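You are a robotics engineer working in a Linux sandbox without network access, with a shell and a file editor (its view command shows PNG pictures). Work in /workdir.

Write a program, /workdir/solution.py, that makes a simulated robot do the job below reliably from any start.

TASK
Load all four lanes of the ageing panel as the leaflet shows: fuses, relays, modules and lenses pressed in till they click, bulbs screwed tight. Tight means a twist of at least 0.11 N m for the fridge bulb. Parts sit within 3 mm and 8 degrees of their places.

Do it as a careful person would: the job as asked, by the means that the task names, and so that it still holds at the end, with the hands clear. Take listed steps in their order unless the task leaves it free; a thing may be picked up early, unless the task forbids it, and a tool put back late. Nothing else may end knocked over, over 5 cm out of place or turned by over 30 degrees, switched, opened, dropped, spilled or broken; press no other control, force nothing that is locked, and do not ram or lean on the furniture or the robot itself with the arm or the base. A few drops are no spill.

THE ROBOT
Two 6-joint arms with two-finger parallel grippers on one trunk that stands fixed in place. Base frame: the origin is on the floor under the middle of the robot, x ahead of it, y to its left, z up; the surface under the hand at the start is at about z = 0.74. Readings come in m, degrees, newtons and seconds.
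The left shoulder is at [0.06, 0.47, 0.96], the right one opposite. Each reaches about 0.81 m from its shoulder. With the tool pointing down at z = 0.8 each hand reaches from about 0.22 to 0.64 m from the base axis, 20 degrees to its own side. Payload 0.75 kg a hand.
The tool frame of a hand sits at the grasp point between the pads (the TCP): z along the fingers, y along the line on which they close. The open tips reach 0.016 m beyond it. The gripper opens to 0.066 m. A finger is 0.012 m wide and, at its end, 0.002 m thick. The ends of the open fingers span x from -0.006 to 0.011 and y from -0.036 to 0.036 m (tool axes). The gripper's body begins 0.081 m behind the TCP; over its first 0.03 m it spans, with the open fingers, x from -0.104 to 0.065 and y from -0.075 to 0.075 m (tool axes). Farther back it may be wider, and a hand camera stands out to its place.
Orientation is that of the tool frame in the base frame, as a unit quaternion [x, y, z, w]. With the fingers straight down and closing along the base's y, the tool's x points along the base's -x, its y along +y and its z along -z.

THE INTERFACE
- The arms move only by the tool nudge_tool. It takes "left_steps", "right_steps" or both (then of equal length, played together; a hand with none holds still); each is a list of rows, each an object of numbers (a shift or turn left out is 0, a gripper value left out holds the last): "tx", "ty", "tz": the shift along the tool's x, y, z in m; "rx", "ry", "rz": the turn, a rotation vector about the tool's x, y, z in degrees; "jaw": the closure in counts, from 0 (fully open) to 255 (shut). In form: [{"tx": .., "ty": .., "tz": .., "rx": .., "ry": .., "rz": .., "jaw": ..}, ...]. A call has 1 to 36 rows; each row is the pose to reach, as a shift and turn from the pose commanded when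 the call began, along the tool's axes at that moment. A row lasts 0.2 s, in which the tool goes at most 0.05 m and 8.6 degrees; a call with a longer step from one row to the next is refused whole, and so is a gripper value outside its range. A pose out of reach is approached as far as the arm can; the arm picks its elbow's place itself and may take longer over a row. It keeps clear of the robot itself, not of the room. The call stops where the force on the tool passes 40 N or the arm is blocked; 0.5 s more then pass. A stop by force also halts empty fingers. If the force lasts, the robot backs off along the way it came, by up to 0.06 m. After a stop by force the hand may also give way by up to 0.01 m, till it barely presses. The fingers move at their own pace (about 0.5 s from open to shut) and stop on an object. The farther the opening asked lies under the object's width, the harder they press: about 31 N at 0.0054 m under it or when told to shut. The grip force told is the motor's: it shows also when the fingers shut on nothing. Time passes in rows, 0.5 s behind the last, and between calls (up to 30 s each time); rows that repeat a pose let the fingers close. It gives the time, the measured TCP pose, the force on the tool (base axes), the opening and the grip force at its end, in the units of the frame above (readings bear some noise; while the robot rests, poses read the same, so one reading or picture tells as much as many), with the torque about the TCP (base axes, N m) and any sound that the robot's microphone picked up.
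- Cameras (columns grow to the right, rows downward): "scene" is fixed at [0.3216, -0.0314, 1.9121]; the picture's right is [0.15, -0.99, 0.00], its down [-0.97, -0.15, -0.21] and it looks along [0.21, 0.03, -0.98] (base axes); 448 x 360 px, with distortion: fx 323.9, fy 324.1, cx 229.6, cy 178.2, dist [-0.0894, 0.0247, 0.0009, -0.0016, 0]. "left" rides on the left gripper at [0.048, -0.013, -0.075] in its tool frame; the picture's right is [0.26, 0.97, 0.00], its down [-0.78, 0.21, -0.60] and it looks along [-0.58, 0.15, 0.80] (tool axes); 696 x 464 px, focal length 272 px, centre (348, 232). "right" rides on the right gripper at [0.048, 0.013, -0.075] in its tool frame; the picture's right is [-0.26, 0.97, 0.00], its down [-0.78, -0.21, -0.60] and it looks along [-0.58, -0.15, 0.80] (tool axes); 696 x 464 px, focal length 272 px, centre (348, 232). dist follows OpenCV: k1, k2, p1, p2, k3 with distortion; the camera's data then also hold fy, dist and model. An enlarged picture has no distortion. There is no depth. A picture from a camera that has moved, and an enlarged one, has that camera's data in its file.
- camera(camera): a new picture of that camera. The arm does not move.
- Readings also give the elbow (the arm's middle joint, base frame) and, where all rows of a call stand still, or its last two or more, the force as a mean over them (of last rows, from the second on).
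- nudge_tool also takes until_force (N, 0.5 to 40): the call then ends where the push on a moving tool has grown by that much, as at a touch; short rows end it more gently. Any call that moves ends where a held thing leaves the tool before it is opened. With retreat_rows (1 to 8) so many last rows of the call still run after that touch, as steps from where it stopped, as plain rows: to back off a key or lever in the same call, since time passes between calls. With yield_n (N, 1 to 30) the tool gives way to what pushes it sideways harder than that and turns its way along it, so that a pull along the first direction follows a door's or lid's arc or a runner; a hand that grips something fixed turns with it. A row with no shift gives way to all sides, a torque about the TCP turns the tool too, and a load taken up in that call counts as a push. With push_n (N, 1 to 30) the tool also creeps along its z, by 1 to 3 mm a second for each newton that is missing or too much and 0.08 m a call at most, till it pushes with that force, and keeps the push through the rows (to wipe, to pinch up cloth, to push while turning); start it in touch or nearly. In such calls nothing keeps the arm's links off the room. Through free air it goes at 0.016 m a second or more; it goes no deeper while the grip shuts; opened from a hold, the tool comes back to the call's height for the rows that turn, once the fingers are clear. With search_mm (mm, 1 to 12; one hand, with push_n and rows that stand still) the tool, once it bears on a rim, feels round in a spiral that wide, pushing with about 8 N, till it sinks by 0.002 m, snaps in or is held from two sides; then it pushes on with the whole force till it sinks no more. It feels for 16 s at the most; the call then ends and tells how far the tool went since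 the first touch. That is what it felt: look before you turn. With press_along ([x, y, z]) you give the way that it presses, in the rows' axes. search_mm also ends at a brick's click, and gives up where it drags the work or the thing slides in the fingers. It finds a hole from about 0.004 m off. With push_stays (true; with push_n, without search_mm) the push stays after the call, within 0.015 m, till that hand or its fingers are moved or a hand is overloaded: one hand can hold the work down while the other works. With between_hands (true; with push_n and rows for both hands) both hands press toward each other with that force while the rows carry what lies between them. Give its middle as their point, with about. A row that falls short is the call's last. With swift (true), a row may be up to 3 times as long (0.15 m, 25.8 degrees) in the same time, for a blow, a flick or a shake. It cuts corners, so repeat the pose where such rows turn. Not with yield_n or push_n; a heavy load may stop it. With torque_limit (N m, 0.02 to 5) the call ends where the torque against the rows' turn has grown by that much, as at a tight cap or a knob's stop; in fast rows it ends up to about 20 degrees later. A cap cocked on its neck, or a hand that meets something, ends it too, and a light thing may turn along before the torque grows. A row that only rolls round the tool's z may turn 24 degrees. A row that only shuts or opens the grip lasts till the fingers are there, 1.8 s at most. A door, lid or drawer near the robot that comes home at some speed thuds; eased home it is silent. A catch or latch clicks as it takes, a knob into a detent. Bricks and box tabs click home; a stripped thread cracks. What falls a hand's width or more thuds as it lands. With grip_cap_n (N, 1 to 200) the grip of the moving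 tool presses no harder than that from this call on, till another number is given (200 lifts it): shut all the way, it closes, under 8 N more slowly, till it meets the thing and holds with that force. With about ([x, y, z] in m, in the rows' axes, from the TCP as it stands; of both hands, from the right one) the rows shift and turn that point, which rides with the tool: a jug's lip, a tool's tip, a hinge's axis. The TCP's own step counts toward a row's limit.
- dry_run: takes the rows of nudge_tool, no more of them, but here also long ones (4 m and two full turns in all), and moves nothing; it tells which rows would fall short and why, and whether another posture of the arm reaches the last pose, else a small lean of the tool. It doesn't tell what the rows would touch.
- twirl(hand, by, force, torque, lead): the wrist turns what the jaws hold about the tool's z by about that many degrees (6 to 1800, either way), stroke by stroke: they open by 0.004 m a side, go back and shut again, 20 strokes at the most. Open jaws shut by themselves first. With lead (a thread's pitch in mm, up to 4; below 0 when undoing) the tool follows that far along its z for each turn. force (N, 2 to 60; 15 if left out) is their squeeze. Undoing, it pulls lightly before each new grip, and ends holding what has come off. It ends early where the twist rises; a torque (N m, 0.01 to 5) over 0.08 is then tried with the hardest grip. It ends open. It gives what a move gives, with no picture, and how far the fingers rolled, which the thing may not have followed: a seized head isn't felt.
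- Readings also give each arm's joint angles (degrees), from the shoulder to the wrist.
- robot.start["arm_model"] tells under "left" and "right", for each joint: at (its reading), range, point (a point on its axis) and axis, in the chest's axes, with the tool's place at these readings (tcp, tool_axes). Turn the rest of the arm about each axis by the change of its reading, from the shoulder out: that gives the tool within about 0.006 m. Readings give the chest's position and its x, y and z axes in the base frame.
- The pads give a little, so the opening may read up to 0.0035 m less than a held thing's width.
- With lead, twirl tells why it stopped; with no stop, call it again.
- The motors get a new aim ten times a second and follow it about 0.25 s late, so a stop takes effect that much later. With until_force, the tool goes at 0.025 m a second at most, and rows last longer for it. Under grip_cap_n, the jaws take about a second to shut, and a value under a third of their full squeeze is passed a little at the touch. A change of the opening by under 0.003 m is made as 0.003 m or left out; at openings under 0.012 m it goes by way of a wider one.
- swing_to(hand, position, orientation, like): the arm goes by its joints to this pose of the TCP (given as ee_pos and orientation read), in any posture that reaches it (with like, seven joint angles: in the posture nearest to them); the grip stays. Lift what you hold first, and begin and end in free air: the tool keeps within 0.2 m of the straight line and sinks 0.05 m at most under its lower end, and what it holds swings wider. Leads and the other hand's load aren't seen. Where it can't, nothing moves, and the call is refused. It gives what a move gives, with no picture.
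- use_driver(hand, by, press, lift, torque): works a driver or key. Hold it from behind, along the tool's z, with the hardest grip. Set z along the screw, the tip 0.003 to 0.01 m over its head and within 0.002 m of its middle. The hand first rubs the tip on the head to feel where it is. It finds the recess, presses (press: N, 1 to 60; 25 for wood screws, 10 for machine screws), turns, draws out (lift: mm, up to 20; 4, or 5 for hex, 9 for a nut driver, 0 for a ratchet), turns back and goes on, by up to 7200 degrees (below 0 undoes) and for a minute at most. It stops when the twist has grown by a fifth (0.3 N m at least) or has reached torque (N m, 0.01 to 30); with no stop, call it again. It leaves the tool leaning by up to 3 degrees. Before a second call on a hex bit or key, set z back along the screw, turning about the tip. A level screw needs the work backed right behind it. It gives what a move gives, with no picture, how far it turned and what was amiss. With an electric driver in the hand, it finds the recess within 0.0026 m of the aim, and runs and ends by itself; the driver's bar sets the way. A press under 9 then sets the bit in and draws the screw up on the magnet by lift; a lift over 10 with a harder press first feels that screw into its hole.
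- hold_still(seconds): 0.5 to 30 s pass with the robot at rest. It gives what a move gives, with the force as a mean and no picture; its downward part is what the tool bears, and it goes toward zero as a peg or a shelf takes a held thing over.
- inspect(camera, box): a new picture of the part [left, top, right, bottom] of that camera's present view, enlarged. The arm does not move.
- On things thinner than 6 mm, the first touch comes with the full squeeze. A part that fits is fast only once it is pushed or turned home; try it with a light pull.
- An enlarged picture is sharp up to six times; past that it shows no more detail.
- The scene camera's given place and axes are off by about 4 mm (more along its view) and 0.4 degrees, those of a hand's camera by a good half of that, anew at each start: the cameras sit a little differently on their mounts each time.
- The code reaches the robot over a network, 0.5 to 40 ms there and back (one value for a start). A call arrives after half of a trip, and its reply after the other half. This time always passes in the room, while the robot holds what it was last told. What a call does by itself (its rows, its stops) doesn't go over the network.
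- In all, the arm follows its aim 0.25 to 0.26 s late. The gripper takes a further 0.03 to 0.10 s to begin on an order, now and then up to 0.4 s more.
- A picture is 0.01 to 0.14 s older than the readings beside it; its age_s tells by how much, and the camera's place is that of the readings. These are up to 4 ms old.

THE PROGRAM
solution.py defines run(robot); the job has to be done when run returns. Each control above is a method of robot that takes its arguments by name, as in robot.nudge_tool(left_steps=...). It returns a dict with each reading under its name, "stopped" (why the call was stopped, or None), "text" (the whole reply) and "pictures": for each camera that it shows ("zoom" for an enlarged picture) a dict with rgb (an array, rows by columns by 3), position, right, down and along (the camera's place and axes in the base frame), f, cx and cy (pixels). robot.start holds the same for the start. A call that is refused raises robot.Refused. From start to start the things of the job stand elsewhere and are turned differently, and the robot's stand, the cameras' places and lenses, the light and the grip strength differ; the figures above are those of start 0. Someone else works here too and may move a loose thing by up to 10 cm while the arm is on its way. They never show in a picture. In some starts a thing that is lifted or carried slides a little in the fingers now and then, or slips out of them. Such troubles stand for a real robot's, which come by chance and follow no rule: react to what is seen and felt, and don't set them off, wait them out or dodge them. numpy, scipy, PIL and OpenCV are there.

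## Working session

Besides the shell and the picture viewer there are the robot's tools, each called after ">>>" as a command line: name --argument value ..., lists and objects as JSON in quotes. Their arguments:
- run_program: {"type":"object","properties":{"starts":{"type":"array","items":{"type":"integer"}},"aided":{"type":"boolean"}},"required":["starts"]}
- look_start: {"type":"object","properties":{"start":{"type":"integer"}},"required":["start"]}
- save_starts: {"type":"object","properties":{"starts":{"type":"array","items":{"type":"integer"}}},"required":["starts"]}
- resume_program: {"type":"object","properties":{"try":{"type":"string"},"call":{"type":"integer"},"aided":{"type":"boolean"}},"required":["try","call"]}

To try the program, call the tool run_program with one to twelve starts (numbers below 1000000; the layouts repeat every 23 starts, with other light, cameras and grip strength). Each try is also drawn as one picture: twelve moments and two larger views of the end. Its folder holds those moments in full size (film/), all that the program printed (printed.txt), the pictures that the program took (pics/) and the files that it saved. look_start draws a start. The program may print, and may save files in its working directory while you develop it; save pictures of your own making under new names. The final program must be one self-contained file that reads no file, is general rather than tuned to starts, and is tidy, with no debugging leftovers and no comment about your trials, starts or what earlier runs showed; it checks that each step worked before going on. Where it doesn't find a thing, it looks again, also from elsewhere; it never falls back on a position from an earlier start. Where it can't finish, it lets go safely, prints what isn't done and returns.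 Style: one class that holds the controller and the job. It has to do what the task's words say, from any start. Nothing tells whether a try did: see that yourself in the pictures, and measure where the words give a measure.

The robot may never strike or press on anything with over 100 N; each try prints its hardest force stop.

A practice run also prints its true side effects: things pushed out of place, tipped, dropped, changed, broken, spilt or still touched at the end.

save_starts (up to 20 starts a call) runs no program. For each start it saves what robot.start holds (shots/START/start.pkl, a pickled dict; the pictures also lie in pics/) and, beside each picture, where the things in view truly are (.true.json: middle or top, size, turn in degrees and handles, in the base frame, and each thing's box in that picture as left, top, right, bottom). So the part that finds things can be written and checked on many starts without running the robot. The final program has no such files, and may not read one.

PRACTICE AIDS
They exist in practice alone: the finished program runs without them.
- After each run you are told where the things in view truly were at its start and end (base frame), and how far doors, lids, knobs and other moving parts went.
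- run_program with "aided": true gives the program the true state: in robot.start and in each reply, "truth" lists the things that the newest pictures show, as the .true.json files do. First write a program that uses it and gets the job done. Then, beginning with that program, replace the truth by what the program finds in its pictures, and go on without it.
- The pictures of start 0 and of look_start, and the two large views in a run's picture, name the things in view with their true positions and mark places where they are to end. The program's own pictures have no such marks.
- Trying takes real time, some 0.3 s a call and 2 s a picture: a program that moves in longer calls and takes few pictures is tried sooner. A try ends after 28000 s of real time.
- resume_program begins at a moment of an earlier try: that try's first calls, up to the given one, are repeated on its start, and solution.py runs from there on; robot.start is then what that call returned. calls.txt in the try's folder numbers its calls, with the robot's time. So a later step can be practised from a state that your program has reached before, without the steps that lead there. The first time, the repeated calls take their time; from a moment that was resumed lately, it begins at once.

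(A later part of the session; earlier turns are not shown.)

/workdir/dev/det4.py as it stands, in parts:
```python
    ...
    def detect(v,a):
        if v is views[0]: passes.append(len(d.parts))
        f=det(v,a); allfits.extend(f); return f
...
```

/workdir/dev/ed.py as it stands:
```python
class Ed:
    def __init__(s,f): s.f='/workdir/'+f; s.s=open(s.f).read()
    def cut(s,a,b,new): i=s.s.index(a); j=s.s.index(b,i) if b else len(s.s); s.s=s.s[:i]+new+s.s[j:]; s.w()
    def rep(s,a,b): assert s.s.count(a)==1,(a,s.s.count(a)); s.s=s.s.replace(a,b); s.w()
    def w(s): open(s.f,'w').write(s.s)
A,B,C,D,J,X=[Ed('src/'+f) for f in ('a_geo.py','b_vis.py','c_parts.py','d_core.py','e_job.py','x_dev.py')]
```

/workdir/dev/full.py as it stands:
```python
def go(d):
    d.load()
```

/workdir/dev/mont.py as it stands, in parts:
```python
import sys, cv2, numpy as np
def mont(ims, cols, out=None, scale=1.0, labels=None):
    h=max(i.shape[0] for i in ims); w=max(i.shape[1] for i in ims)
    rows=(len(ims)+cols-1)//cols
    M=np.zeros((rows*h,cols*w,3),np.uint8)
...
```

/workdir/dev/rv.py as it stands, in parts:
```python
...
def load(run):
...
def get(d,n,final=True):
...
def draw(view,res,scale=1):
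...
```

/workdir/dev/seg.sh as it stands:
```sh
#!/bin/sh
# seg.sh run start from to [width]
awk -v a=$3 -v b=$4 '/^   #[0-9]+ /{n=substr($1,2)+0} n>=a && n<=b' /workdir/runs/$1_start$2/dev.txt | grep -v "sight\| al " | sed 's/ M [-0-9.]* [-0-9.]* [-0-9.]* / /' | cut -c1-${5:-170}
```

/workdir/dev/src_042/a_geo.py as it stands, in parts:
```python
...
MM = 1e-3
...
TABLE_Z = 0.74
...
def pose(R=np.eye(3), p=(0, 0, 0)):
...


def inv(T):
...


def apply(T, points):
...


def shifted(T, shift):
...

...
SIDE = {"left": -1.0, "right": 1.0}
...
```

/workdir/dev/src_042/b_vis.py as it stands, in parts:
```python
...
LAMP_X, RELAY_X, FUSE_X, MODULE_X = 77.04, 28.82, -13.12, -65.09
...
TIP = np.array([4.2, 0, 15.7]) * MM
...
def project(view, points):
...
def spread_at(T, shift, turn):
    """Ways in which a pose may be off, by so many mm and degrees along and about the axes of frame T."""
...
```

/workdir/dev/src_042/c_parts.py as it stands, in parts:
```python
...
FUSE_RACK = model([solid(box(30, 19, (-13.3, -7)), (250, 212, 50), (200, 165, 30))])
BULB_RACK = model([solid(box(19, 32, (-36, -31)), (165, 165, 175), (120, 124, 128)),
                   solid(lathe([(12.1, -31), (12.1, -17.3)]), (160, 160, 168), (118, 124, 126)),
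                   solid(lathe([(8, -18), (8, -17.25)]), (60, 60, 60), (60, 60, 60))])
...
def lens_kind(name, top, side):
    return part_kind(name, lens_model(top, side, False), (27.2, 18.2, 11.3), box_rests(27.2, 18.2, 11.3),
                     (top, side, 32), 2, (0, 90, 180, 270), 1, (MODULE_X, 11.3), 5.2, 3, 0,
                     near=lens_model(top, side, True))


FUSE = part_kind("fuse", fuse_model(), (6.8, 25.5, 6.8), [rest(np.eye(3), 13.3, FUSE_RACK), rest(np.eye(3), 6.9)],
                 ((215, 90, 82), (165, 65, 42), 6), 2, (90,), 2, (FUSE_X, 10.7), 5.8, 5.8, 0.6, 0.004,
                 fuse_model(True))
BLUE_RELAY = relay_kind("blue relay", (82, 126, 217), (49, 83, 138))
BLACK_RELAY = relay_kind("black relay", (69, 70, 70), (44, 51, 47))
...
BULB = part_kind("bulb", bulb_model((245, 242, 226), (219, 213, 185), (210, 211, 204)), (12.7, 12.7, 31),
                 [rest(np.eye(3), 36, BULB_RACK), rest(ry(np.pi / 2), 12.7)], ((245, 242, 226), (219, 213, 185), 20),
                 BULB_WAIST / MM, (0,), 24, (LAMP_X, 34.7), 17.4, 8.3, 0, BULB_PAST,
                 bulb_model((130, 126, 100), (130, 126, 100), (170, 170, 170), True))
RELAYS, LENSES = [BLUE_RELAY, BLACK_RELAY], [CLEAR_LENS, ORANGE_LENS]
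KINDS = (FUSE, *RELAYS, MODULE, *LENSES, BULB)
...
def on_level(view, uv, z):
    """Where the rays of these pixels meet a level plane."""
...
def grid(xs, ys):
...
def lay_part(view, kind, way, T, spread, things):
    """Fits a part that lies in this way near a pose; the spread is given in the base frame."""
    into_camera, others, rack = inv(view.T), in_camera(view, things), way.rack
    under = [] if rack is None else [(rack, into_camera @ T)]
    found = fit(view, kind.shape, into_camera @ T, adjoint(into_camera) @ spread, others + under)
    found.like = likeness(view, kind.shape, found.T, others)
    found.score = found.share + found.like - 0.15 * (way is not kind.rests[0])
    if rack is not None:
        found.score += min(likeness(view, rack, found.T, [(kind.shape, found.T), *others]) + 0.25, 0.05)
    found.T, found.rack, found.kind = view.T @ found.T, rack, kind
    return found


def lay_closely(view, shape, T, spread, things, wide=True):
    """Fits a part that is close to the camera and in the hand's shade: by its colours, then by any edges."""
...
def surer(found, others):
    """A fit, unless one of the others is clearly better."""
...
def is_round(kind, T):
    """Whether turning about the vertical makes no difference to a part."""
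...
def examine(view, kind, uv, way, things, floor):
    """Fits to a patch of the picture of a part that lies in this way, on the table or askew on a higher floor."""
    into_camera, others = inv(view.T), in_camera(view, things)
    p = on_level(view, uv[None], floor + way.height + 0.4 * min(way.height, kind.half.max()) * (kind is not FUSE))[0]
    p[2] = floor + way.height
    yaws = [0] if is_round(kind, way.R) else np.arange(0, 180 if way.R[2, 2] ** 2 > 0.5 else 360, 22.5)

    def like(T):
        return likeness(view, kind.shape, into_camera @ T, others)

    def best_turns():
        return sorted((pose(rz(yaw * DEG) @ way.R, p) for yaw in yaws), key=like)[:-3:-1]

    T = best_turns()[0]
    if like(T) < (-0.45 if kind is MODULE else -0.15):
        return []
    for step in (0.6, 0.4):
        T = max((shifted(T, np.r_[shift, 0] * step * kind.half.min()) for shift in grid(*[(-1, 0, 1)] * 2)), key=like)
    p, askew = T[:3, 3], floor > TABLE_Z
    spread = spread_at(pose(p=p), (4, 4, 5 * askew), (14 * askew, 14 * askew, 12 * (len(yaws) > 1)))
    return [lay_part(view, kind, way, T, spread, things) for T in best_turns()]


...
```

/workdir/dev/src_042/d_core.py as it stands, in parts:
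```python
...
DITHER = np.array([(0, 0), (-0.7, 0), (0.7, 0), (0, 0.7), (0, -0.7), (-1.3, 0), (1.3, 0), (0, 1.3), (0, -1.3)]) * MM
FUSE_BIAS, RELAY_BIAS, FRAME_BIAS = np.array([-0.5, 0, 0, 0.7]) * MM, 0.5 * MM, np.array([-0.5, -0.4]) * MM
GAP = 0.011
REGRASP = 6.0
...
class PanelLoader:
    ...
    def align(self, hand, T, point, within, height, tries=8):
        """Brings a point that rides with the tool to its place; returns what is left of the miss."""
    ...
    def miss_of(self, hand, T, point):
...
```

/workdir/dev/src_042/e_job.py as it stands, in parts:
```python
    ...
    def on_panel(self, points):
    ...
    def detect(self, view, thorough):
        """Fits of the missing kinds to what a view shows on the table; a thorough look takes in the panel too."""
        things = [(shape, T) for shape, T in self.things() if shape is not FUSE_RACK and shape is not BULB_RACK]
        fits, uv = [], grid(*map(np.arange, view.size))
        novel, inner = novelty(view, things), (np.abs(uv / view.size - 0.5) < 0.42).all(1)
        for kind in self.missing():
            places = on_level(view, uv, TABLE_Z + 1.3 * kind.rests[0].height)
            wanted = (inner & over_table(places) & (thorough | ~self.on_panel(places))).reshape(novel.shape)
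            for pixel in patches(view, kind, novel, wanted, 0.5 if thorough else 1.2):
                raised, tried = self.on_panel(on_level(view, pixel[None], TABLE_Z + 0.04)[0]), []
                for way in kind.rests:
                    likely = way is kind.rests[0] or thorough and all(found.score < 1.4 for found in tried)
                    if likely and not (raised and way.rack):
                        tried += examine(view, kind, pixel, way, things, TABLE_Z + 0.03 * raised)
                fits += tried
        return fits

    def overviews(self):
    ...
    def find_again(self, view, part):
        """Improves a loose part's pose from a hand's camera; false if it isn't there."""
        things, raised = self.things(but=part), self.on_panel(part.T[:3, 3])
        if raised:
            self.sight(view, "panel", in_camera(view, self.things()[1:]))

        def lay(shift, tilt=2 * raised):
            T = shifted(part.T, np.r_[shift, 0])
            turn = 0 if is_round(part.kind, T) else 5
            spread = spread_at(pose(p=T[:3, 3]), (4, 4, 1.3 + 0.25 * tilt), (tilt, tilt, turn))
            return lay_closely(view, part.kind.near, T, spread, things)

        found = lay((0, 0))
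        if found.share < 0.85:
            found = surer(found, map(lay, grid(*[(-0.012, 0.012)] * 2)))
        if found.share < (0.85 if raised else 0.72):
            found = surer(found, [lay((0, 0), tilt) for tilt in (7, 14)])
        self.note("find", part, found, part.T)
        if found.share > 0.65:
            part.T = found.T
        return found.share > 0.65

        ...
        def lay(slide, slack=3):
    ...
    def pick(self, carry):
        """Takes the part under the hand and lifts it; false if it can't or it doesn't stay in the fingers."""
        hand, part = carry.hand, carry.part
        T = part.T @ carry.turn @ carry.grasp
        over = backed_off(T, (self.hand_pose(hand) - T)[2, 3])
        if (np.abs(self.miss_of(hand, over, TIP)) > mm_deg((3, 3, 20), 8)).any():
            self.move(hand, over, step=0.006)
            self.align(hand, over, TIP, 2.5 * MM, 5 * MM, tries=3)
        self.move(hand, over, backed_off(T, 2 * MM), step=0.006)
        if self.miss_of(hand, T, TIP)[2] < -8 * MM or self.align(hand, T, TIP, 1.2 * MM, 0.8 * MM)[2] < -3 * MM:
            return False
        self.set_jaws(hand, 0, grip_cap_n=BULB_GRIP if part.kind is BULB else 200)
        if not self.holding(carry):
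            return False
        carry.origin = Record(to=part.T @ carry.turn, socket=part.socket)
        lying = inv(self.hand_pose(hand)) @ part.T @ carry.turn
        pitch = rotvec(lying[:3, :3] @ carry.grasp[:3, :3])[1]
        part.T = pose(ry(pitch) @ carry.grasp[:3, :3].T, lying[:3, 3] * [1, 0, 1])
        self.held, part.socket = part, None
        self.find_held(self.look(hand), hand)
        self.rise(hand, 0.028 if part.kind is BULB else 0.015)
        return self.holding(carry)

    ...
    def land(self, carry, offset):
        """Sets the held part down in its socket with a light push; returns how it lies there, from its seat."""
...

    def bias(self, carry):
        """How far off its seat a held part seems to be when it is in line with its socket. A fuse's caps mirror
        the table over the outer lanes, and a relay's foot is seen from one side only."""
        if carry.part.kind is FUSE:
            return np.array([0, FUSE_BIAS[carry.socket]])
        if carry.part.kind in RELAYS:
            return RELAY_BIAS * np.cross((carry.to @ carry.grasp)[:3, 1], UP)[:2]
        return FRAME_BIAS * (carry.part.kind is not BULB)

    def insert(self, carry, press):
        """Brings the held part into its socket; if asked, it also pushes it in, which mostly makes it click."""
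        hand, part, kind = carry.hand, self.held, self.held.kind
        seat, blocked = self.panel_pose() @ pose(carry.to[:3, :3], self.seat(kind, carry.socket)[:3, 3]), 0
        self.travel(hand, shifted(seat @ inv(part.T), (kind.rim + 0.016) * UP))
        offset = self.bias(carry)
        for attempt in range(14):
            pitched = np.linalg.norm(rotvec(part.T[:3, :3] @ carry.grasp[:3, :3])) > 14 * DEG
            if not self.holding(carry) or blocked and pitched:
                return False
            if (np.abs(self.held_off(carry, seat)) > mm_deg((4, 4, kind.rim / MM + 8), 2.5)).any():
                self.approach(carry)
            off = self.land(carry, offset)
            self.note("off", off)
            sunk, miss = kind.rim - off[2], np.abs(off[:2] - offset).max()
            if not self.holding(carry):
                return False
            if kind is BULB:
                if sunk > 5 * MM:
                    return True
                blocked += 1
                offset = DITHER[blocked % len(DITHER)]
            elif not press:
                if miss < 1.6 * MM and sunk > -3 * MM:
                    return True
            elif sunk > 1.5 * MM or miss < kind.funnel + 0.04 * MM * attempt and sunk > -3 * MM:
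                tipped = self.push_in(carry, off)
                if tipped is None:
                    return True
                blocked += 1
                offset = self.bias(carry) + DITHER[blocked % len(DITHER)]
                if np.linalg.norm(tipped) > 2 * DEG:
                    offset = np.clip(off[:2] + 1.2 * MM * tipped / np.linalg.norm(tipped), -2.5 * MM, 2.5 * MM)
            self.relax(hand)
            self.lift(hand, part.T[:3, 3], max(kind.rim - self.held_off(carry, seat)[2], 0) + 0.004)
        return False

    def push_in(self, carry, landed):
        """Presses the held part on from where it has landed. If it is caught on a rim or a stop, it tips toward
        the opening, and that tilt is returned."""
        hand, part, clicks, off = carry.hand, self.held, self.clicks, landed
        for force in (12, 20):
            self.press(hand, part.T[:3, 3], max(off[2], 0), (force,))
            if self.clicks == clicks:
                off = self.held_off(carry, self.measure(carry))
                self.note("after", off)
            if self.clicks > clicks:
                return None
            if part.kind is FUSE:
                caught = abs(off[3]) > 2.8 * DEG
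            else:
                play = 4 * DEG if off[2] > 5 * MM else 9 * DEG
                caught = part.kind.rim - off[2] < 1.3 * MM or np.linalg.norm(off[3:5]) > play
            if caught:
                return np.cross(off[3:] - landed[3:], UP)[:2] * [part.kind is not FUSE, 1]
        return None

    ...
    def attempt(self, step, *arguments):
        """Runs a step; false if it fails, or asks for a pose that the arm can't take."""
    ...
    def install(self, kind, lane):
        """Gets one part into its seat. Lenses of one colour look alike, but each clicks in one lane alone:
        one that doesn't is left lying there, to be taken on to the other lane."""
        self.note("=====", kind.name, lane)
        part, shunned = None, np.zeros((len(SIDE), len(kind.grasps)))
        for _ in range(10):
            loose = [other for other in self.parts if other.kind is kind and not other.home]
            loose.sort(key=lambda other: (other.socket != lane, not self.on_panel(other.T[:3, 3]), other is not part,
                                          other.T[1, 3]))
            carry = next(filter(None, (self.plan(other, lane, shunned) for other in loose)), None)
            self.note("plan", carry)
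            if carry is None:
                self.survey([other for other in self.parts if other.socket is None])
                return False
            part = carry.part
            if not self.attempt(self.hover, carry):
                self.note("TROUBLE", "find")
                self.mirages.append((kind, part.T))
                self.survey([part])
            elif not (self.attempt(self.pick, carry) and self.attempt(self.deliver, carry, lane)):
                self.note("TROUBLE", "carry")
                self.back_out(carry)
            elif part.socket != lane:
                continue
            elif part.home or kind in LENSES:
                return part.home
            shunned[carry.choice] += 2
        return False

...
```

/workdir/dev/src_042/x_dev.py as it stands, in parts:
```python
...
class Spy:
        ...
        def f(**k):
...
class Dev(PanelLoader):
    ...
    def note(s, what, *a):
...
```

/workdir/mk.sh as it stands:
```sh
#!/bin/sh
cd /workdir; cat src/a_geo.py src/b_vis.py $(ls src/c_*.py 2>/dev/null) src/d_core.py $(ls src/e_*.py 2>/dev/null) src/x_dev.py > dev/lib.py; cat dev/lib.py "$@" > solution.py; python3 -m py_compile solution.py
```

```bash
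cd /workdir && grep -n "POP\|pop" runs/042_start24/dev.txt | cut -c1-260; awk '/#73 /,/#78 /' runs/042_start27/dev.txt | cut -c1-200; echo; dev/seg.sh 042 17 219 226 230; echo;  dev/seg.sh 042 21 292 302 230; echo; dev/seg.sh 042 20 340 349 230
```

```text
713:   #457 nu r 3  t 703.7 p 468.2 -60.2 808.6 F 2 3 -5 M 0.1 -0.04 0.02 w 24.8 32.4 heard: pop
   #73 nu r 16  t 127.3 p 525.1 -1.7 822.6 F -5 -4 3 M -0.11 -0.04 0.01 w 24.2 0.0 
   sight 74 panel ('0.88 792', array([-0.13,  0.3 ,  0.24,  0.04, -0.03, -0.02]))
   find fuse 0.96 0.95 [ 0.15  1.06 -0.17  0.18  0.05  0.57] at [520.2   5.7 781.2] [([0.521, 0.006, 0.781], -90.0, 10)]
   #75 nu r 6  t 129.4 p 527.9 -1.0 806.8 F -1 0 3 M -0.1 0.12 0.1 w 24.2 0.0 
   TROUBLE carry
   TRUTH []
   #77 nu r 1  t 130.1 p 527.9 -1.0 806.6 F 0 -1 3 M -0.08 0.16 0.15 w 24.2 0.1 
   #78 nu r 7  t 132.0 p 528.6 -2.1 844.8 F 1 1 -4 M 0.09 -0.15 -0.15 w 24.2 0.0 

   #219 nu l 1  t 344.5 p 527.2 15.1 799.3 F 6 -6 -1 w 24.6 0.1 
   #220 nu l 4  t 345.8 p 525.1 15.8 821.3 F 2 -2 -5 w 24.6 0.0 
   home fuse 0.93 0.90 [ 0.13 -0.   -0.14 -0.83 -3.11 -0.14] at [519.7   5.1 775.1] [([0.521, 0.006, 0.775], -90.0, 11)]
   ===== blue relay 3
PLAN blue relay left cost 14.3 from [0.349 0.163 0.754] yaw -124 lean -35 q [60, 43, 90, -27, 69, -42] to None [ 0.35  -0.12   0.758] yaw -90 lean 55 q [53, 54, 76, 97, 29, -112]
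   #222 nu l 21  t 351.5 p 333.3 163.0 787.9 F 1 -1 2 w 32.8 0.1 
   find blue relay 0.69 0.68 [ 1.87 -4.78  4.89 -0.   -0.   -5.13] at [350.7 158.2 758.9] [([0.346, 0.155, 0.758], -128.0, 0)]
   #224 nu l 2  t 353.0 p 334.7 159.7 786.0 F 4 -8 -3 w 32.8 0.0 
   #225 nu l 6  t 354.7 p 334.9 160.8 764.5 F -4 5 3 w 32.8 0.0 
   #226 nu l 1 {'grip_cap_n': 200} t 355.6 p 335.2 160.6 764.1 F -4 6 3 w 20.7 32.8 
   held blue relay 0.63 0.60 [ 0.26 -0.65  3.08 -0.32 -0.23  0.25] at [350.8 157.6 762. ] [([0.347, 0.155, 0.758], -128.0, 0)]

   #292 nu r 2  t 452.6 p 561.6 -205.5 799.0 F 2 2 -1 w 20.7 33.5 
   #293 nu r 1  t 453.4 p 561.7 -206.1 798.6 F 2 1 -1 w 32.8 0.1 
   #294 nu r 6  t 455.1 p 561.5 -207.4 829.2 F 0 0 -4 w 32.8 0.1 
   home blue relay 0.98 0.91 [-0.32 -0.42  0.68 -0.46  3.23 -0.56] at [ 568.  -205.7  782.9] [([0.563, -0.205, 0.782], 90.0, 1)]
   ===== black relay 2
PLAN black relay right cost 3.9 from [0.465 0.074 0.803] yaw 88 lean 40 q [48, 55, 56, 33, 40, -66] to 2 [ 0.568 -0.135  0.782] yaw 90 lean 35 q [24, 54, 60, 37, 59, -87]
   #296 nu r 13  t 458.9 p 448.3 67.5 849.3 F -3 -4 3 w 32.8 0.1 
   find black relay 0.49 0.25 [-32.09   7.19   3.27   0.    -0.    -1.29] at [432.6  80.9 806.5] 
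   TROUBLE find
   TRUTH [('banded fuse', [0.521, 0.005, 0.775], -90.0, 11)]
   #299 nu l 12  t 462.6 p 260.1 496.7 999.3 F -1 0 -5 w 32.8 0.0 
   #300 nu r 36  t 470.3 p 346.5 -706.3 998.3 F 6 -6 0 w 32.8 0.1 
   #301 nu r 17  t 474.3 p 74.0 -684.1 1001.2 F 0 -5 1 w 32.8 0.2 
PLAN black relay right cost 6.4 from [0.471 0.087 0.758] yaw 90 lean 50 q [45, 66, 49, 55, 43, -83] to 2 [ 0.568 -0.135  0.782] yaw 90 lean 50 q [20, 55, 66, 58, 59, -106]

   #340 nu r 1  t 511.6 p 562.6 -69.3 795.7 F 2 2 0 w 33.0 0.1 
   #341 nu r 5  t 513.1 p 562.9 -70.2 824.1 F 3 1 -4 w 33.0 0.1 
   home black relay 0.97 0.78 [-0.29  0.42 -0.21  1.46  2.45  0.52] at [560.5 -68.1 782.2] [([0.563, -0.065, 0.782], -89.0, 1)]
   ===== blue relay 0
PLAN blue relay left cost 15.2 from [0.432 0.306 0.758] yaw -119 lean 10 q [18, 30, 106, 16, 48, -108] to None [0.35  0.    0.758] yaw -30 lean 10 q [58, 47, 72, -4, 54, 34]
   #343 nu r 36  t 521.6 p 307.5 -420.7 931.9 F 6 3 -1 w 33.0 0.2 
   #344 nu l 20  t 526.1 p 429.8 307.5 809.7 F -5 2 2 w 33.0 0.1 
   find blue relay 0.00 0.00 [ 0.29 -0.12 -0.03  0.   -0.   -0.46] at [432.6 305.7 758. ] 
   TROUBLE find
   TRUTH []
   #347 nu l 24  t 532.1 p 263.6 496.4 998.9 F 4 0 0 w 33.0 0.0 
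   #348 nu r 34  t 539.4 p 74.6 -694.1 1003.0 F 0 -1 -4 w 33.0 0.1 
PLAN blue relay left cost 12.6 from [0.452 0.367 0.758] yaw 151 lean 50 q [17, 64, 53, -6, 114, 171] to 0 [0.562 0.001 0.782] yaw -1 lean 50 q [52, 65, 46, -52, 50, 84]
```

```bash
cd /workdir && cat > dev/t44.py <<'EOF'
from rv import *
ims=[];ns=[]
for run,n in (('42:17',223),('42:17',40),('42:21',297),('42:21',291),('42:27',74),('42:20',750)):
    d=load(run); n=min(d.V,key=lambda k:abs(k-n)); v=d.V[n]; im=cv2.imread(v.file)
    if hasattr(v,'fits'): im=draw(get(d,n),v.fits[-1:])
    ims.append(cv2.resize(im,(696,464))); ns.append(run+' %d'%n)
mont(ims,3,'/workdir/v/a.png',0.75,ns)
EOF
python3 dev/t44.py
```

```text
(no output)
```

View /workdir/v/a.png

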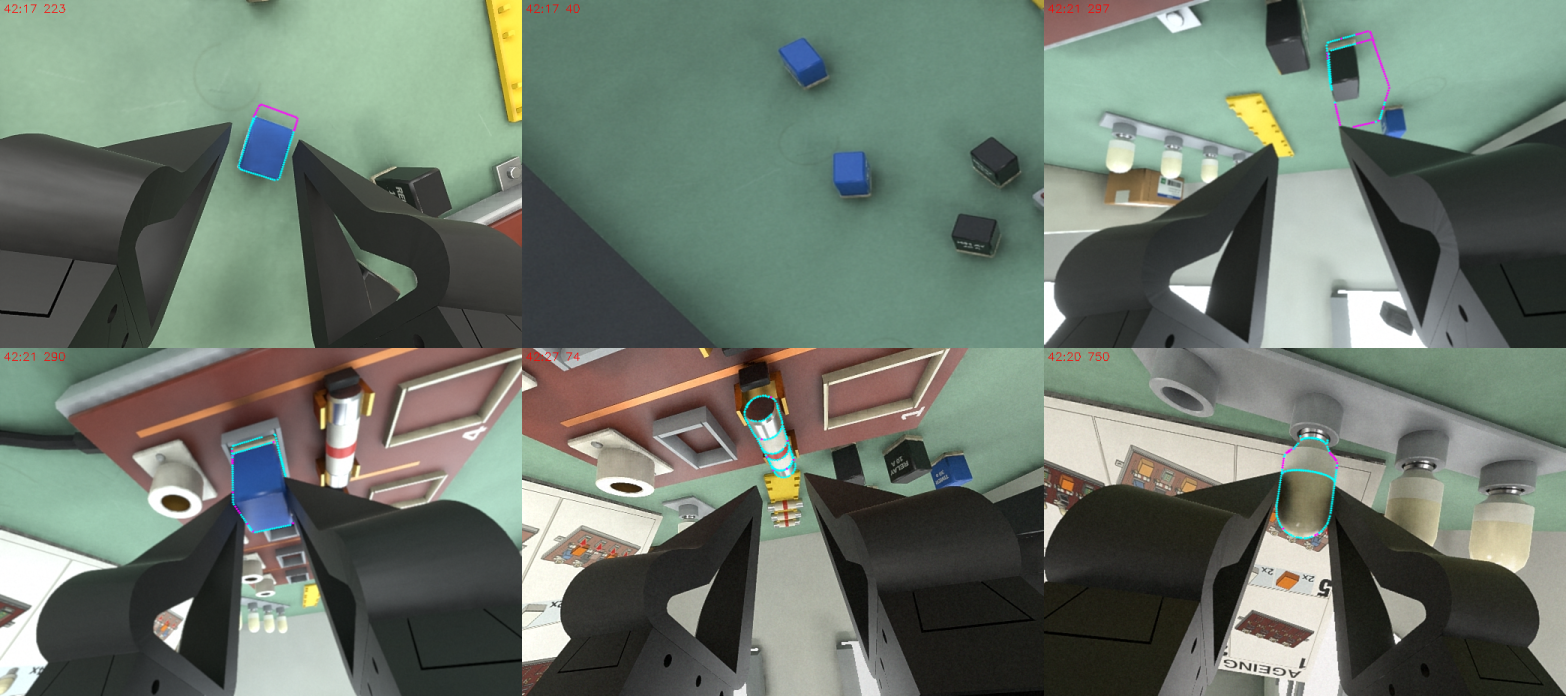

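```bash
cd /workdir && (python3 dev/det4.py 0 042 > /tmp/a0 & python3 dev/det4.py 1 042 > /tmp/a1; wait); cat /tmp/a0 /tmp/a1 | cut -c1-250; cat > dev/t45.py <<'EOF'
from rv import *
ims=[];ns=[]
for run,kind,xy in (('42:17',BLUE_RELAY,(0.346,0.155)),('42:21',BLACK_RELAY,(0.465,0.087))):
    d=load(run)
    for n in range(28,46):
        v=get(d,n); p=project(v,apply(inv(v.T),np.r_[xy,0.76]))
        if (np.abs(p/v.size-0.5)>0.42).any(): continue
        d.missing=lambda:[kind]; d.parts=[]; d.racks=[]
        for th in (False,True):
            fs=[f for f in d.detect(v,th) if np.linalg.norm(f.T[:2,3]-xy)<0.025]
            print(run,n,th,[('%.2f %.2f'%(f.share,f.like),(f.T[:3,3]*1e3).round().tolist(),f.T[2,:3].round(1).tolist()) for f in sorted(fs,key=lambda f:-f.score)[:4]])
            if fs:
                im=draw(v,[max(fs,key=lambda f:f.score)],3); x,y=(p*3).astype(int); ims.append(im[max(y-150,0):y+150,max(x-150,0):x+150]); ns.append('%s %d %d'%(run,n,th))
mont([cv2.resize(i,(300,300)) for i in ims],6,'/workdir/v/a.png',0.9,ns)
EOF
python3 dev/t45.py
```

```text
042_start17 18 16 t 90 [0, 19, 19] 19 low [(1.05, 'blue relay'), (1.1, 'blue relay'), (1.18, 'fuse')] WRONG [] false [(0.9, 'orange lens'), (0.81, 'orange lens')]
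042_start20 18 16 t 38 [0] 20 low [(1.1, 'fuse'), (1.12, 'fuse'), (1.17, 'fuse')] WRONG [] false [(0.97, 'orange lens'), (0.95, 'orange lens')]
042_start22 18 16 t 39 [0] 20 low [(1.33, 'fuse'), (1.34, 'blue relay'), (1.35, 'fuse')] WRONG [] false [(0.97, 'orange lens'), (0.92, 'orange lens')]
042_start24 18 16 t 36 [0] 20 low [(1.27, 'fuse'), (1.28, 'fuse'), (1.31, 'fuse')] WRONG [] false [(0.69, 'orange lens'), (0.66, 'orange lens')]
042_start26 18 17 t 83 [0, 19, 19] 19 low [(1.21, 'blue relay'), (1.26, 'black relay'), (1.35, 'fuse')] WRONG [] false [(1.14, 'orange lens'), (1.13, 'orange lens')]
042_start28 18 16 t 39 [0] 20 low [(1.04, 'module'), (1.18, 'fuse'), (1.19, 'fuse')] WRONG [] false [(1.46, 'orange lens'), (1.22, 'orange lens')]
042_start18 18 17 t 40 [0] 20 low [(1.15, 'black relay'), (1.25, 'fuse'), (1.25, 'fuse')] WRONG [] false [(1.05, 'clear lens'), (1.02, 'orange lens')]
042_start21 18 16 t 35 [0] 20 low [(1.21, 'fuse'), (1.23, 'fuse'), (1.26, 'fuse')] WRONG [] false [(1.11, 'orange lens'), (0.95, 'orange lens')]
042_start23 18 17 t 37 [0] 20 low [(1.28, 'fuse'), (1.29, 'fuse'), (1.3, 'fuse')] WRONG [] false [(1.12, 'orange lens'), (1.04, 'orange lens')]
042_start25 18 16 t 90 [0, 19, 19] 19 low [(1.27, 'fuse'), (1.27, 'blue relay'), (1.31, 'fuse')] WRONG [] false [(1.07, 'orange lens'), (0.82, 'orange lens')]
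042_start27 18 16 t 97 [0, 19, 19] 19 low [(1.24, 'fuse'), (1.24, 'fuse'), (1.31, 'fuse')] WRONG [] false [(1.16, 'orange lens'), (1.08, 'orange lens')]
042_start30 18 16 t 74 [0, 19, 19] 19 low [(1.21, 'module'), (1.29, 'fuse'), (1.3, 'orange lens')] WRONG [] false [(0.98, 'orange lens'), (0.97, 'orange lens')]
42:17 40 False [('0.70 0.28', [342.0, 149.0, 758.0], [-0.0, -0.0, 1.0]), ('0.30 0.41', [342.0, 150.0, 758.0], [-0.0, -0.0, 1.0])]
42:17 40 True [('0.70 0.44', [343.0, 151.0, 758.0], [-0.0, -0.0, 1.0]), ('0.38 0.71', [345.0, 157.0, 758.0], [-0.0, -0.0, 1.0]), ('0.64 0.57', [348.0, 161.0, 754.0], [0.0, 1.0, 0.0]), ('0.38 0.69', [345.0, 156.0, 758.0], [-0.0, -0.0, 1.0])]
42:17 41 False [('0.64 0.40', [344.0, 151.0, 758.0], [-0.0, -0.0, 1.0]), ('0.33 0.15', [339.0, 139.0, 758.0], [-0.0, 0.0, 1.0])]
42:17 41 True [('0.60 0.71', [346.0, 157.0, 758.0], [-0.0, -0.0, 1.0]), ('0.53 0.62', [347.0, 159.0, 758.0], [-0.0, -0.0, 1.0]), ('0.37 0.71', [345.0, 157.0, 758.0], [-0.0, -0.0, 1.0]), ('0.37 0.70', [346.0, 156.0, 758.0], [-0.0, 0.0, 1.0])]
42:21 38 False [('0.67 0.64', [469.0, 88.0, 758.0], [0.0, 0.0, 1.0]), ('0.66 0.64', [469.0, 88.0, 758.0], [0.0, 0.0, 1.0]), ('0.52 0.34', [469.0, 74.0, 758.0], [-0.0, -0.0, 1.0])]
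42:21 38 True [('0.71 0.64', [469.0, 88.0, 758.0], [0.0, 0.0, 1.0]), ('0.69 0.64', [469.0, 88.0, 758.0], [0.0, 0.0, 1.0]), ('0.68 0.65', [469.0, 88.0, 758.0], [0.0, 0.0, 1.0]), ('0.68 0.64', [469.0, 88.0, 758.0], [0.0, 0.0, 1.0])]
42:21 41 False [('0.60 0.64', [469.0, 88.0, 758.0], [0.0, 0.0, 1.0]), ('0.51 0.63', [466.0, 74.0, 800.0], [0.1, -0.0, 1.0]), ('0.32 0.06', [465.0, 66.0, 758.0], [-0.0, -0.0, 1.0]), ('0.00 0.32', [466.0, 67.0, 788.0], [0.0, -0.0, 1.0])]
42:21 41 True [('0.66 0.64', [470.0, 88.0, 758.0], [0.0, 0.0, 1.0]), ('0.65 0.64', [470.0, 88.0, 758.0], [0.0, 0.0, 1.0]), ('0.65 0.63', [470.0, 88.0, 758.0], [0.0, 0.0, 1.0]), ('0.62 0.64', [470.0, 88.0, 758.0], [0.0, 0.0, 1.0])]
```

View /workdir/v/a.png

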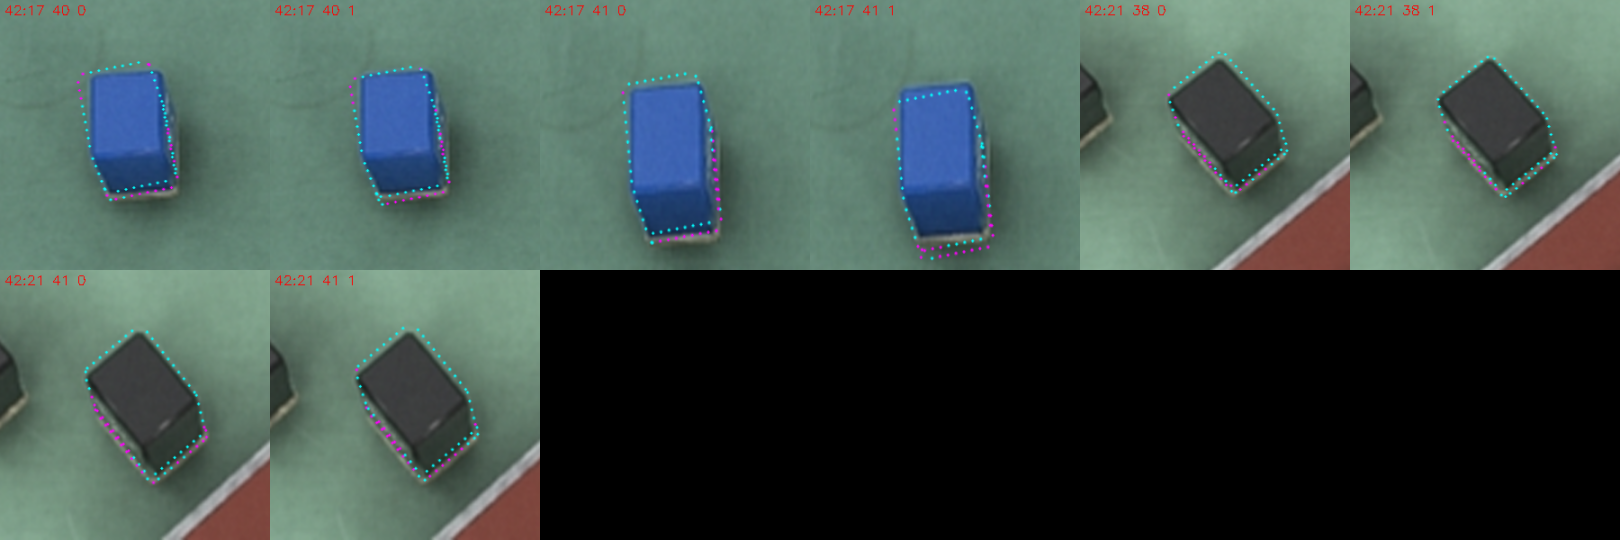

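```bash
cd /workdir && for s in 17 25 26 27 30; do ls runs/042_start$s/state_0*.pkl | head -1; done; (V=1 python3 dev/det4.py all 042_start25 > /tmp/a0 & V=1 python3 dev/det4.py all 042_start27 > /tmp/a1; wait); cat /tmp/a0 /tmp/a1 | cut -c1-700
```

```text
runs/042_start17/state_0047.pkl
runs/042_start25/state_0047.pkl
runs/042_start26/state_0047.pkl
runs/042_start27/state_0047.pkl
runs/042_start30/state_0047.pkl
042_start25 18 16 t 89 [0, 19, 19] 19 low [(1.27, 'fuse'), (1.27, 'blue relay'), (1.31, 'fuse')] WRONG [] false [(1.07, 'orange lens'), (0.82, 'orange lens')]
    [('bulb', '1.00 0.65'), ('bulb', '1.00 0.63'), ('bulb', '1.00 0.60'), ('fuse', '0.84 0.45'), ('fuse', '0.79 0.47'), ('fuse', '0.81 0.44'), ('fuse', '0.79 0.42'), ('clear l', '1.00 0.73'), ('clear l', '1.00 0.67'), ('module', '1.00 0.55'), ('blue re', '0.81 0.70'), ('module', '1.00 0.52'), ('module', '1.00 0.51'), ('module', '0.99 0.46'), ('orange ', '1.00 0.45'), ('black r', '0.79 0.65'), ('orange ', '1.00 0.36'), ('black r', '0.70 0.62'), ('blue re', '0.71 0.56')]
   missed []
   false [('orange ', '0.61 0.45'), ('orange ', '0.51 0.31'), ('clear l', '0.65 0.12'), ('orange ', '0.49 0.23'), ('black r', '0.57 0.15'), ('orange ', '0.43 0.28')]
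042_start27 18 16 t 91 [0, 19, 19] 19 low [(1.24, 'fuse'), (1.24, 'fuse'), (1.31, 'fuse')] WRONG [] false [(1.16, 'orange lens'), (1.08, 'orange lens')]
    [('bulb', '1.00 0.65'), ('bulb', '1.00 0.64'), ('bulb', '0.98 0.64'), ('fuse', '0.83 0.44'), ('fuse', '0.82 0.45'), ('fuse', '0.77 0.42'), ('fuse', '0.77 0.42'), ('clear l', '1.00 0.80'), ('clear l', '1.00 0.73'), ('blue re', '0.85 0.78'), ('black r', '0.91 0.72'), ('module', '1.00 0.53'), ('module', '0.99 0.53'), ('blue re', '0.80 0.72'), ('black r', '0.85 0.65'), ('module', '1.00 0.49'), ('orange ', '1.00 0.46'), ('module', '1.00 0.44'), ('orange ', '1.00 0.40')]
   missed []
   false [('orange ', '0.66 0.51'), ('orange ', '0.73 0.35'), ('orange ', '0.56 0.35'), ('orange ', '0.54 0.34'), ('orange ', '0.45 0.32'), ('orange ', '0.50 0.26')]
```

```bash
cd /workdir && PYTHONPATH=dev:$PYTHONPATH python3 - <<'EOF'
from ed import *
D.rep('''FUSE_BIAS, RELAY_BIAS, FRAME_BIAS = np.array([-0.5, 0, 0, 0.7]) * MM, 0.5 * MM, np.array([-0.5, -0.4]) * MM
''','''FUSE_BIAS, RELAY_BIAS = np.array([-0.5, 0, 0, 0.7]) * MM, 1.2 * MM
FRAME_BIAS, BULB_BIAS = np.array([-0.5, -0.35]) * MM, np.array([-0.9, 0.1]) * MM
''')
J.cut("    def bias(","    def insert(",'''    def bias(self, carry):
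        """How far off its seat a held part seems to be when it is in line with its socket: the hand's camera
        sees it from one side only, and a fuse's caps mirror the table over the outer lanes."""
        kind = carry.part.kind
        if kind is FUSE:
            return np.array([0, FUSE_BIAS[carry.socket]])
        if kind in RELAYS:
            return RELAY_BIAS * (carry.to @ carry.grasp)[:2, 2]
        return BULB_BIAS if kind is BULB else FRAME_BIAS * [1, SIDE[carry.hand]]

''')
J.rep("        offset = self.bias(carry)\n","        offset, stray = self.bias(carry), np.zeros(2)\n")
J.rep("off = self.land(carry, offset)\n","off = self.land(carry, offset - stray)\n            stray += 0.35 * np.clip(off[:2] - offset, -1.5 * MM, 1.5 * MM)\n")
J.rep("                offset = DITHER[blocked % len(DITHER)]\n            elif not press","                offset = self.bias(carry) + DITHER[blocked % len(DITHER)]\n            elif not press")
J.rep("caught = part.kind.rim - off[2] < 1.3 * MM or","caught = off[2] > 0.75 * part.kind.rim or")
C.rep("(MODULE_X, 11.3), 5.2, 3, 0,\n","(MODULE_X, 11.3), 5.2, 3, 0.15,\n")
J.rep('''        if self.miss_of(hand, T, TIP)[2] < -8 * MM or self.align(hand, T, TIP, 1.2 * MM, 0.8 * MM)[2] < -3 * MM:
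            return False
''','''        stopped_short = self.miss_of(hand, T, TIP)[2] < -7 * MM and self.reading[hand + "_force"][2] > 9
        if stopped_short or self.align(hand, T, TIP, 1.2 * MM, 0.8 * MM)[2] < -3 * MM:
            return False
''')
J.rep('''                raised, tried = self.on_panel(on_level(view, pixel[None], TABLE_Z + 0.04)[0]), []
                for way in kind.rests:
                    likely = way is kind.rests[0] or thorough and all(found.score < 1.4 for found in tried)
                    if likely and not (raised and way.rack):
                        tried += examine(view, kind, pixel, way, things, TABLE_Z + 0.03 * raised)
                fits += tried
        return fits
''','''                fits += self.try_rests(view, kind, pixel, things, kind.rests if thorough else kind.rests[:1])
        return fits

    def try_rests(self, view, kind, pixel, things, ways):
        """Fits to a patch of a part that lies in one of these ways, on the table or on the panel."""
        fits = []
        for way in ways:
            for raised in (False, True):
                floor = TABLE_Z + 0.03 * raised
                over_panel = self.on_panel(on_level(view, pixel[None], floor + 1.3 * way.height)[0])
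                if over_panel == raised and not (raised and way.rack):
                    fits += examine(view, kind, pixel, way, things, floor)
            if any(found.score > 1.4 for found in fits):
                break
        return fits
''')
C.rep('''    return [lay_part(view, kind, way, T, spread, things) for T in best_turns()]
''','''    fits = [lay_part(view, kind, way, T, spread, things) for T in best_turns()]
    for found in fits:
        found.score -= 0.2 * (way is not kind.rests[0]) + 0.15 * askew
    return fits
''')
C.rep("found.score = found.share + found.like - 0.15 * (way is not kind.rests[0])","found.score = found.share + found.like")
J.cut("        def lay(shift, tilt=2 * raised):","        self.note(\"find\"",'''        def lay(T, tilt=2 * raised):
            turn = 0 if is_round(part.kind, T) else 5
            spread = spread_at(pose(p=T[:3, 3]), (4, 4, 1.3 + 0.25 * tilt), (tilt, tilt, turn))
            return lay_closely(view, part.kind.near, T, spread, things)

        found = lay(part.T)
        if found.share < 0.85:
            found = surer(found, [lay(shifted(part.T, np.r_[shift, 0])) for shift in grid(*[(-0.012, 0.012)] * 2)])
        if found.share < (0.85 if raised else 0.72):
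            found = surer(found, [lay(part.T, tilt) for tilt in (7, 14)])
        if found.share < 0.76:
            pixel = project(view, apply(inv(view.T), part.T[:3, 3]))
            fits = self.try_rests(view, part.kind, pixel, things, part.kind.rests)
            found = surer(found, [lay(rough.T) for rough in sorted(fits, key=lambda rough: -rough.score)[:3]])
''')
J.rep('''            part = carry.part
            if not self.attempt(self.hover, carry):
''','''            part, planned = carry.part, carry.part.T
            if not self.attempt(self.hover, carry):
''')
J.rep('''            elif not (self.attempt(self.pick, carry)''','''            elif np.abs(part.T - planned).max() > 0.3:
                continue
            elif not (self.attempt(self.pick, carry)''')
EOF
./mk.sh dev/full.py; cat > dev/t46.py <<'EOF'
from rv import *
d=load('42:17'); d.note=lambda w,p,f,T:print(w,'%.2f %.2f'%(f.share,f.like),(f.T[:3,3]*1e3).round(1),f.T[2,:3].round(2))
S=pickle.load(open(sorted(glob.glob('/workdir/runs/042_start17/state_02*.pkl'))[0],'rb'))
for p in S['parts']: p=Record(**p); p.kind=KINDS[p.kind]; d.parts.append(p)
d.racks=[(BULB_RACK if b else FUSE_RACK,T) for b,T in S['racks']]
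p=min(d.parts,key=lambda p:np.linalg.norm(p.T[:2,3]-(0.349,0.163))); print(p.T[:3,3],p.T[2,:3]); t=time.time(); d.find_again(get(d,223),p); print(time.time()-t)
EOF
python3 dev/t46.py; (python3 dev/det4.py 0 042_start1 042_start21 042_start22 039_start1 > /tmp/a0 & python3 dev/det4.py 1 042_start1 042_start21 042_start22 039_start1 > /tmp/a1; wait); cat /tmp/a0 /tmp/a1 | cut -c1-200
```

```text
[0.349 0.163 0.754] [ 0.  1. -0.]
find 0.98 0.95 [347.9 155.9 759.6] [ 0. -0.  1.]
0.9856052398681641
039_start10 18 16 t 70 [0, 18] 20 low [(1.09, 'fuse'), (1.12, 'fuse'), (1.15, 'fuse')] WRONG [] false [(0.79, 'black relay'), (0.75, 'black relay')]
039_start12 18 17 t 38 [0] 20 low [(1.18, 'module'), (1.29, 'black relay'), (1.34, 'fuse')] WRONG [] false [(0.9, 'orange lens'), (0.9, 'orange lens')]
039_start14 18 16 t 32 [0] 20 low [(1.28, 'black relay'), (1.39, 'fuse'), (1.4, 'fuse')] WRONG [] false [(1.0, 'orange lens'), (0.95, 'orange lens')]
039_start16 18 16 t 38 [0] 20 low [(1.24, 'module'), (1.32, 'fuse'), (1.32, 'fuse')] WRONG [] false [(1.09, 'orange lens'), (0.95, 'clear lens')]
042_start17 18 16 t 79 [0, 19, 19] 19 low [(1.05, 'blue relay'), (1.1, 'blue relay'), (1.18, 'fuse')] WRONG [] false [(0.9, 'orange lens'), (0.81, 'orange lens')]
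042_start21 18 16 t 27 [0] 20 low [(1.21, 'fuse'), (1.23, 'fuse'), (1.26, 'fuse')] WRONG [] false [(1.11, 'orange lens'), (0.95, 'orange lens')]
039_start11 18 17 t 36 [0] 20 low [(1.31, 'fuse'), (1.34, 'fuse'), (1.36, 'fuse')] WRONG [] false [(1.35, 'orange lens'), (1.18, 'orange lens')]
039_start13 18 16 t 37 [0] 20 low [(1.3, 'fuse'), (1.34, 'fuse'), (1.36, 'fuse')] WRONG [] false [(0.86, 'orange lens'), (0.83, 'orange lens')]
039_start15 18 16 t 39 [0] 20 low [(1.08, 'module'), (1.09, 'module'), (1.1, 'module')] WRONG [] false [(1.25, 'orange lens'), (1.19, 'blue relay')]
039_start19 18 16 t 39 [0] 20 low [(1.13, 'module'), (1.29, 'fuse'), (1.33, 'fuse')] WRONG [] false [(0.89, 'orange lens'), (0.84, 'orange lens')]
042_start18 18 17 t 42 [0] 20 low [(1.15, 'black relay'), (1.25, 'fuse'), (1.25, 'fuse')] WRONG [] false [(1.05, 'clear lens'), (1.02, 'orange lens')]
042_start22 18 16 t 36 [0] 20 low [(1.33, 'fuse'), (1.34, 'blue relay'), (1.35, 'fuse')] WRONG [] false [(0.97, 'orange lens'), (0.92, 'orange lens')]
```

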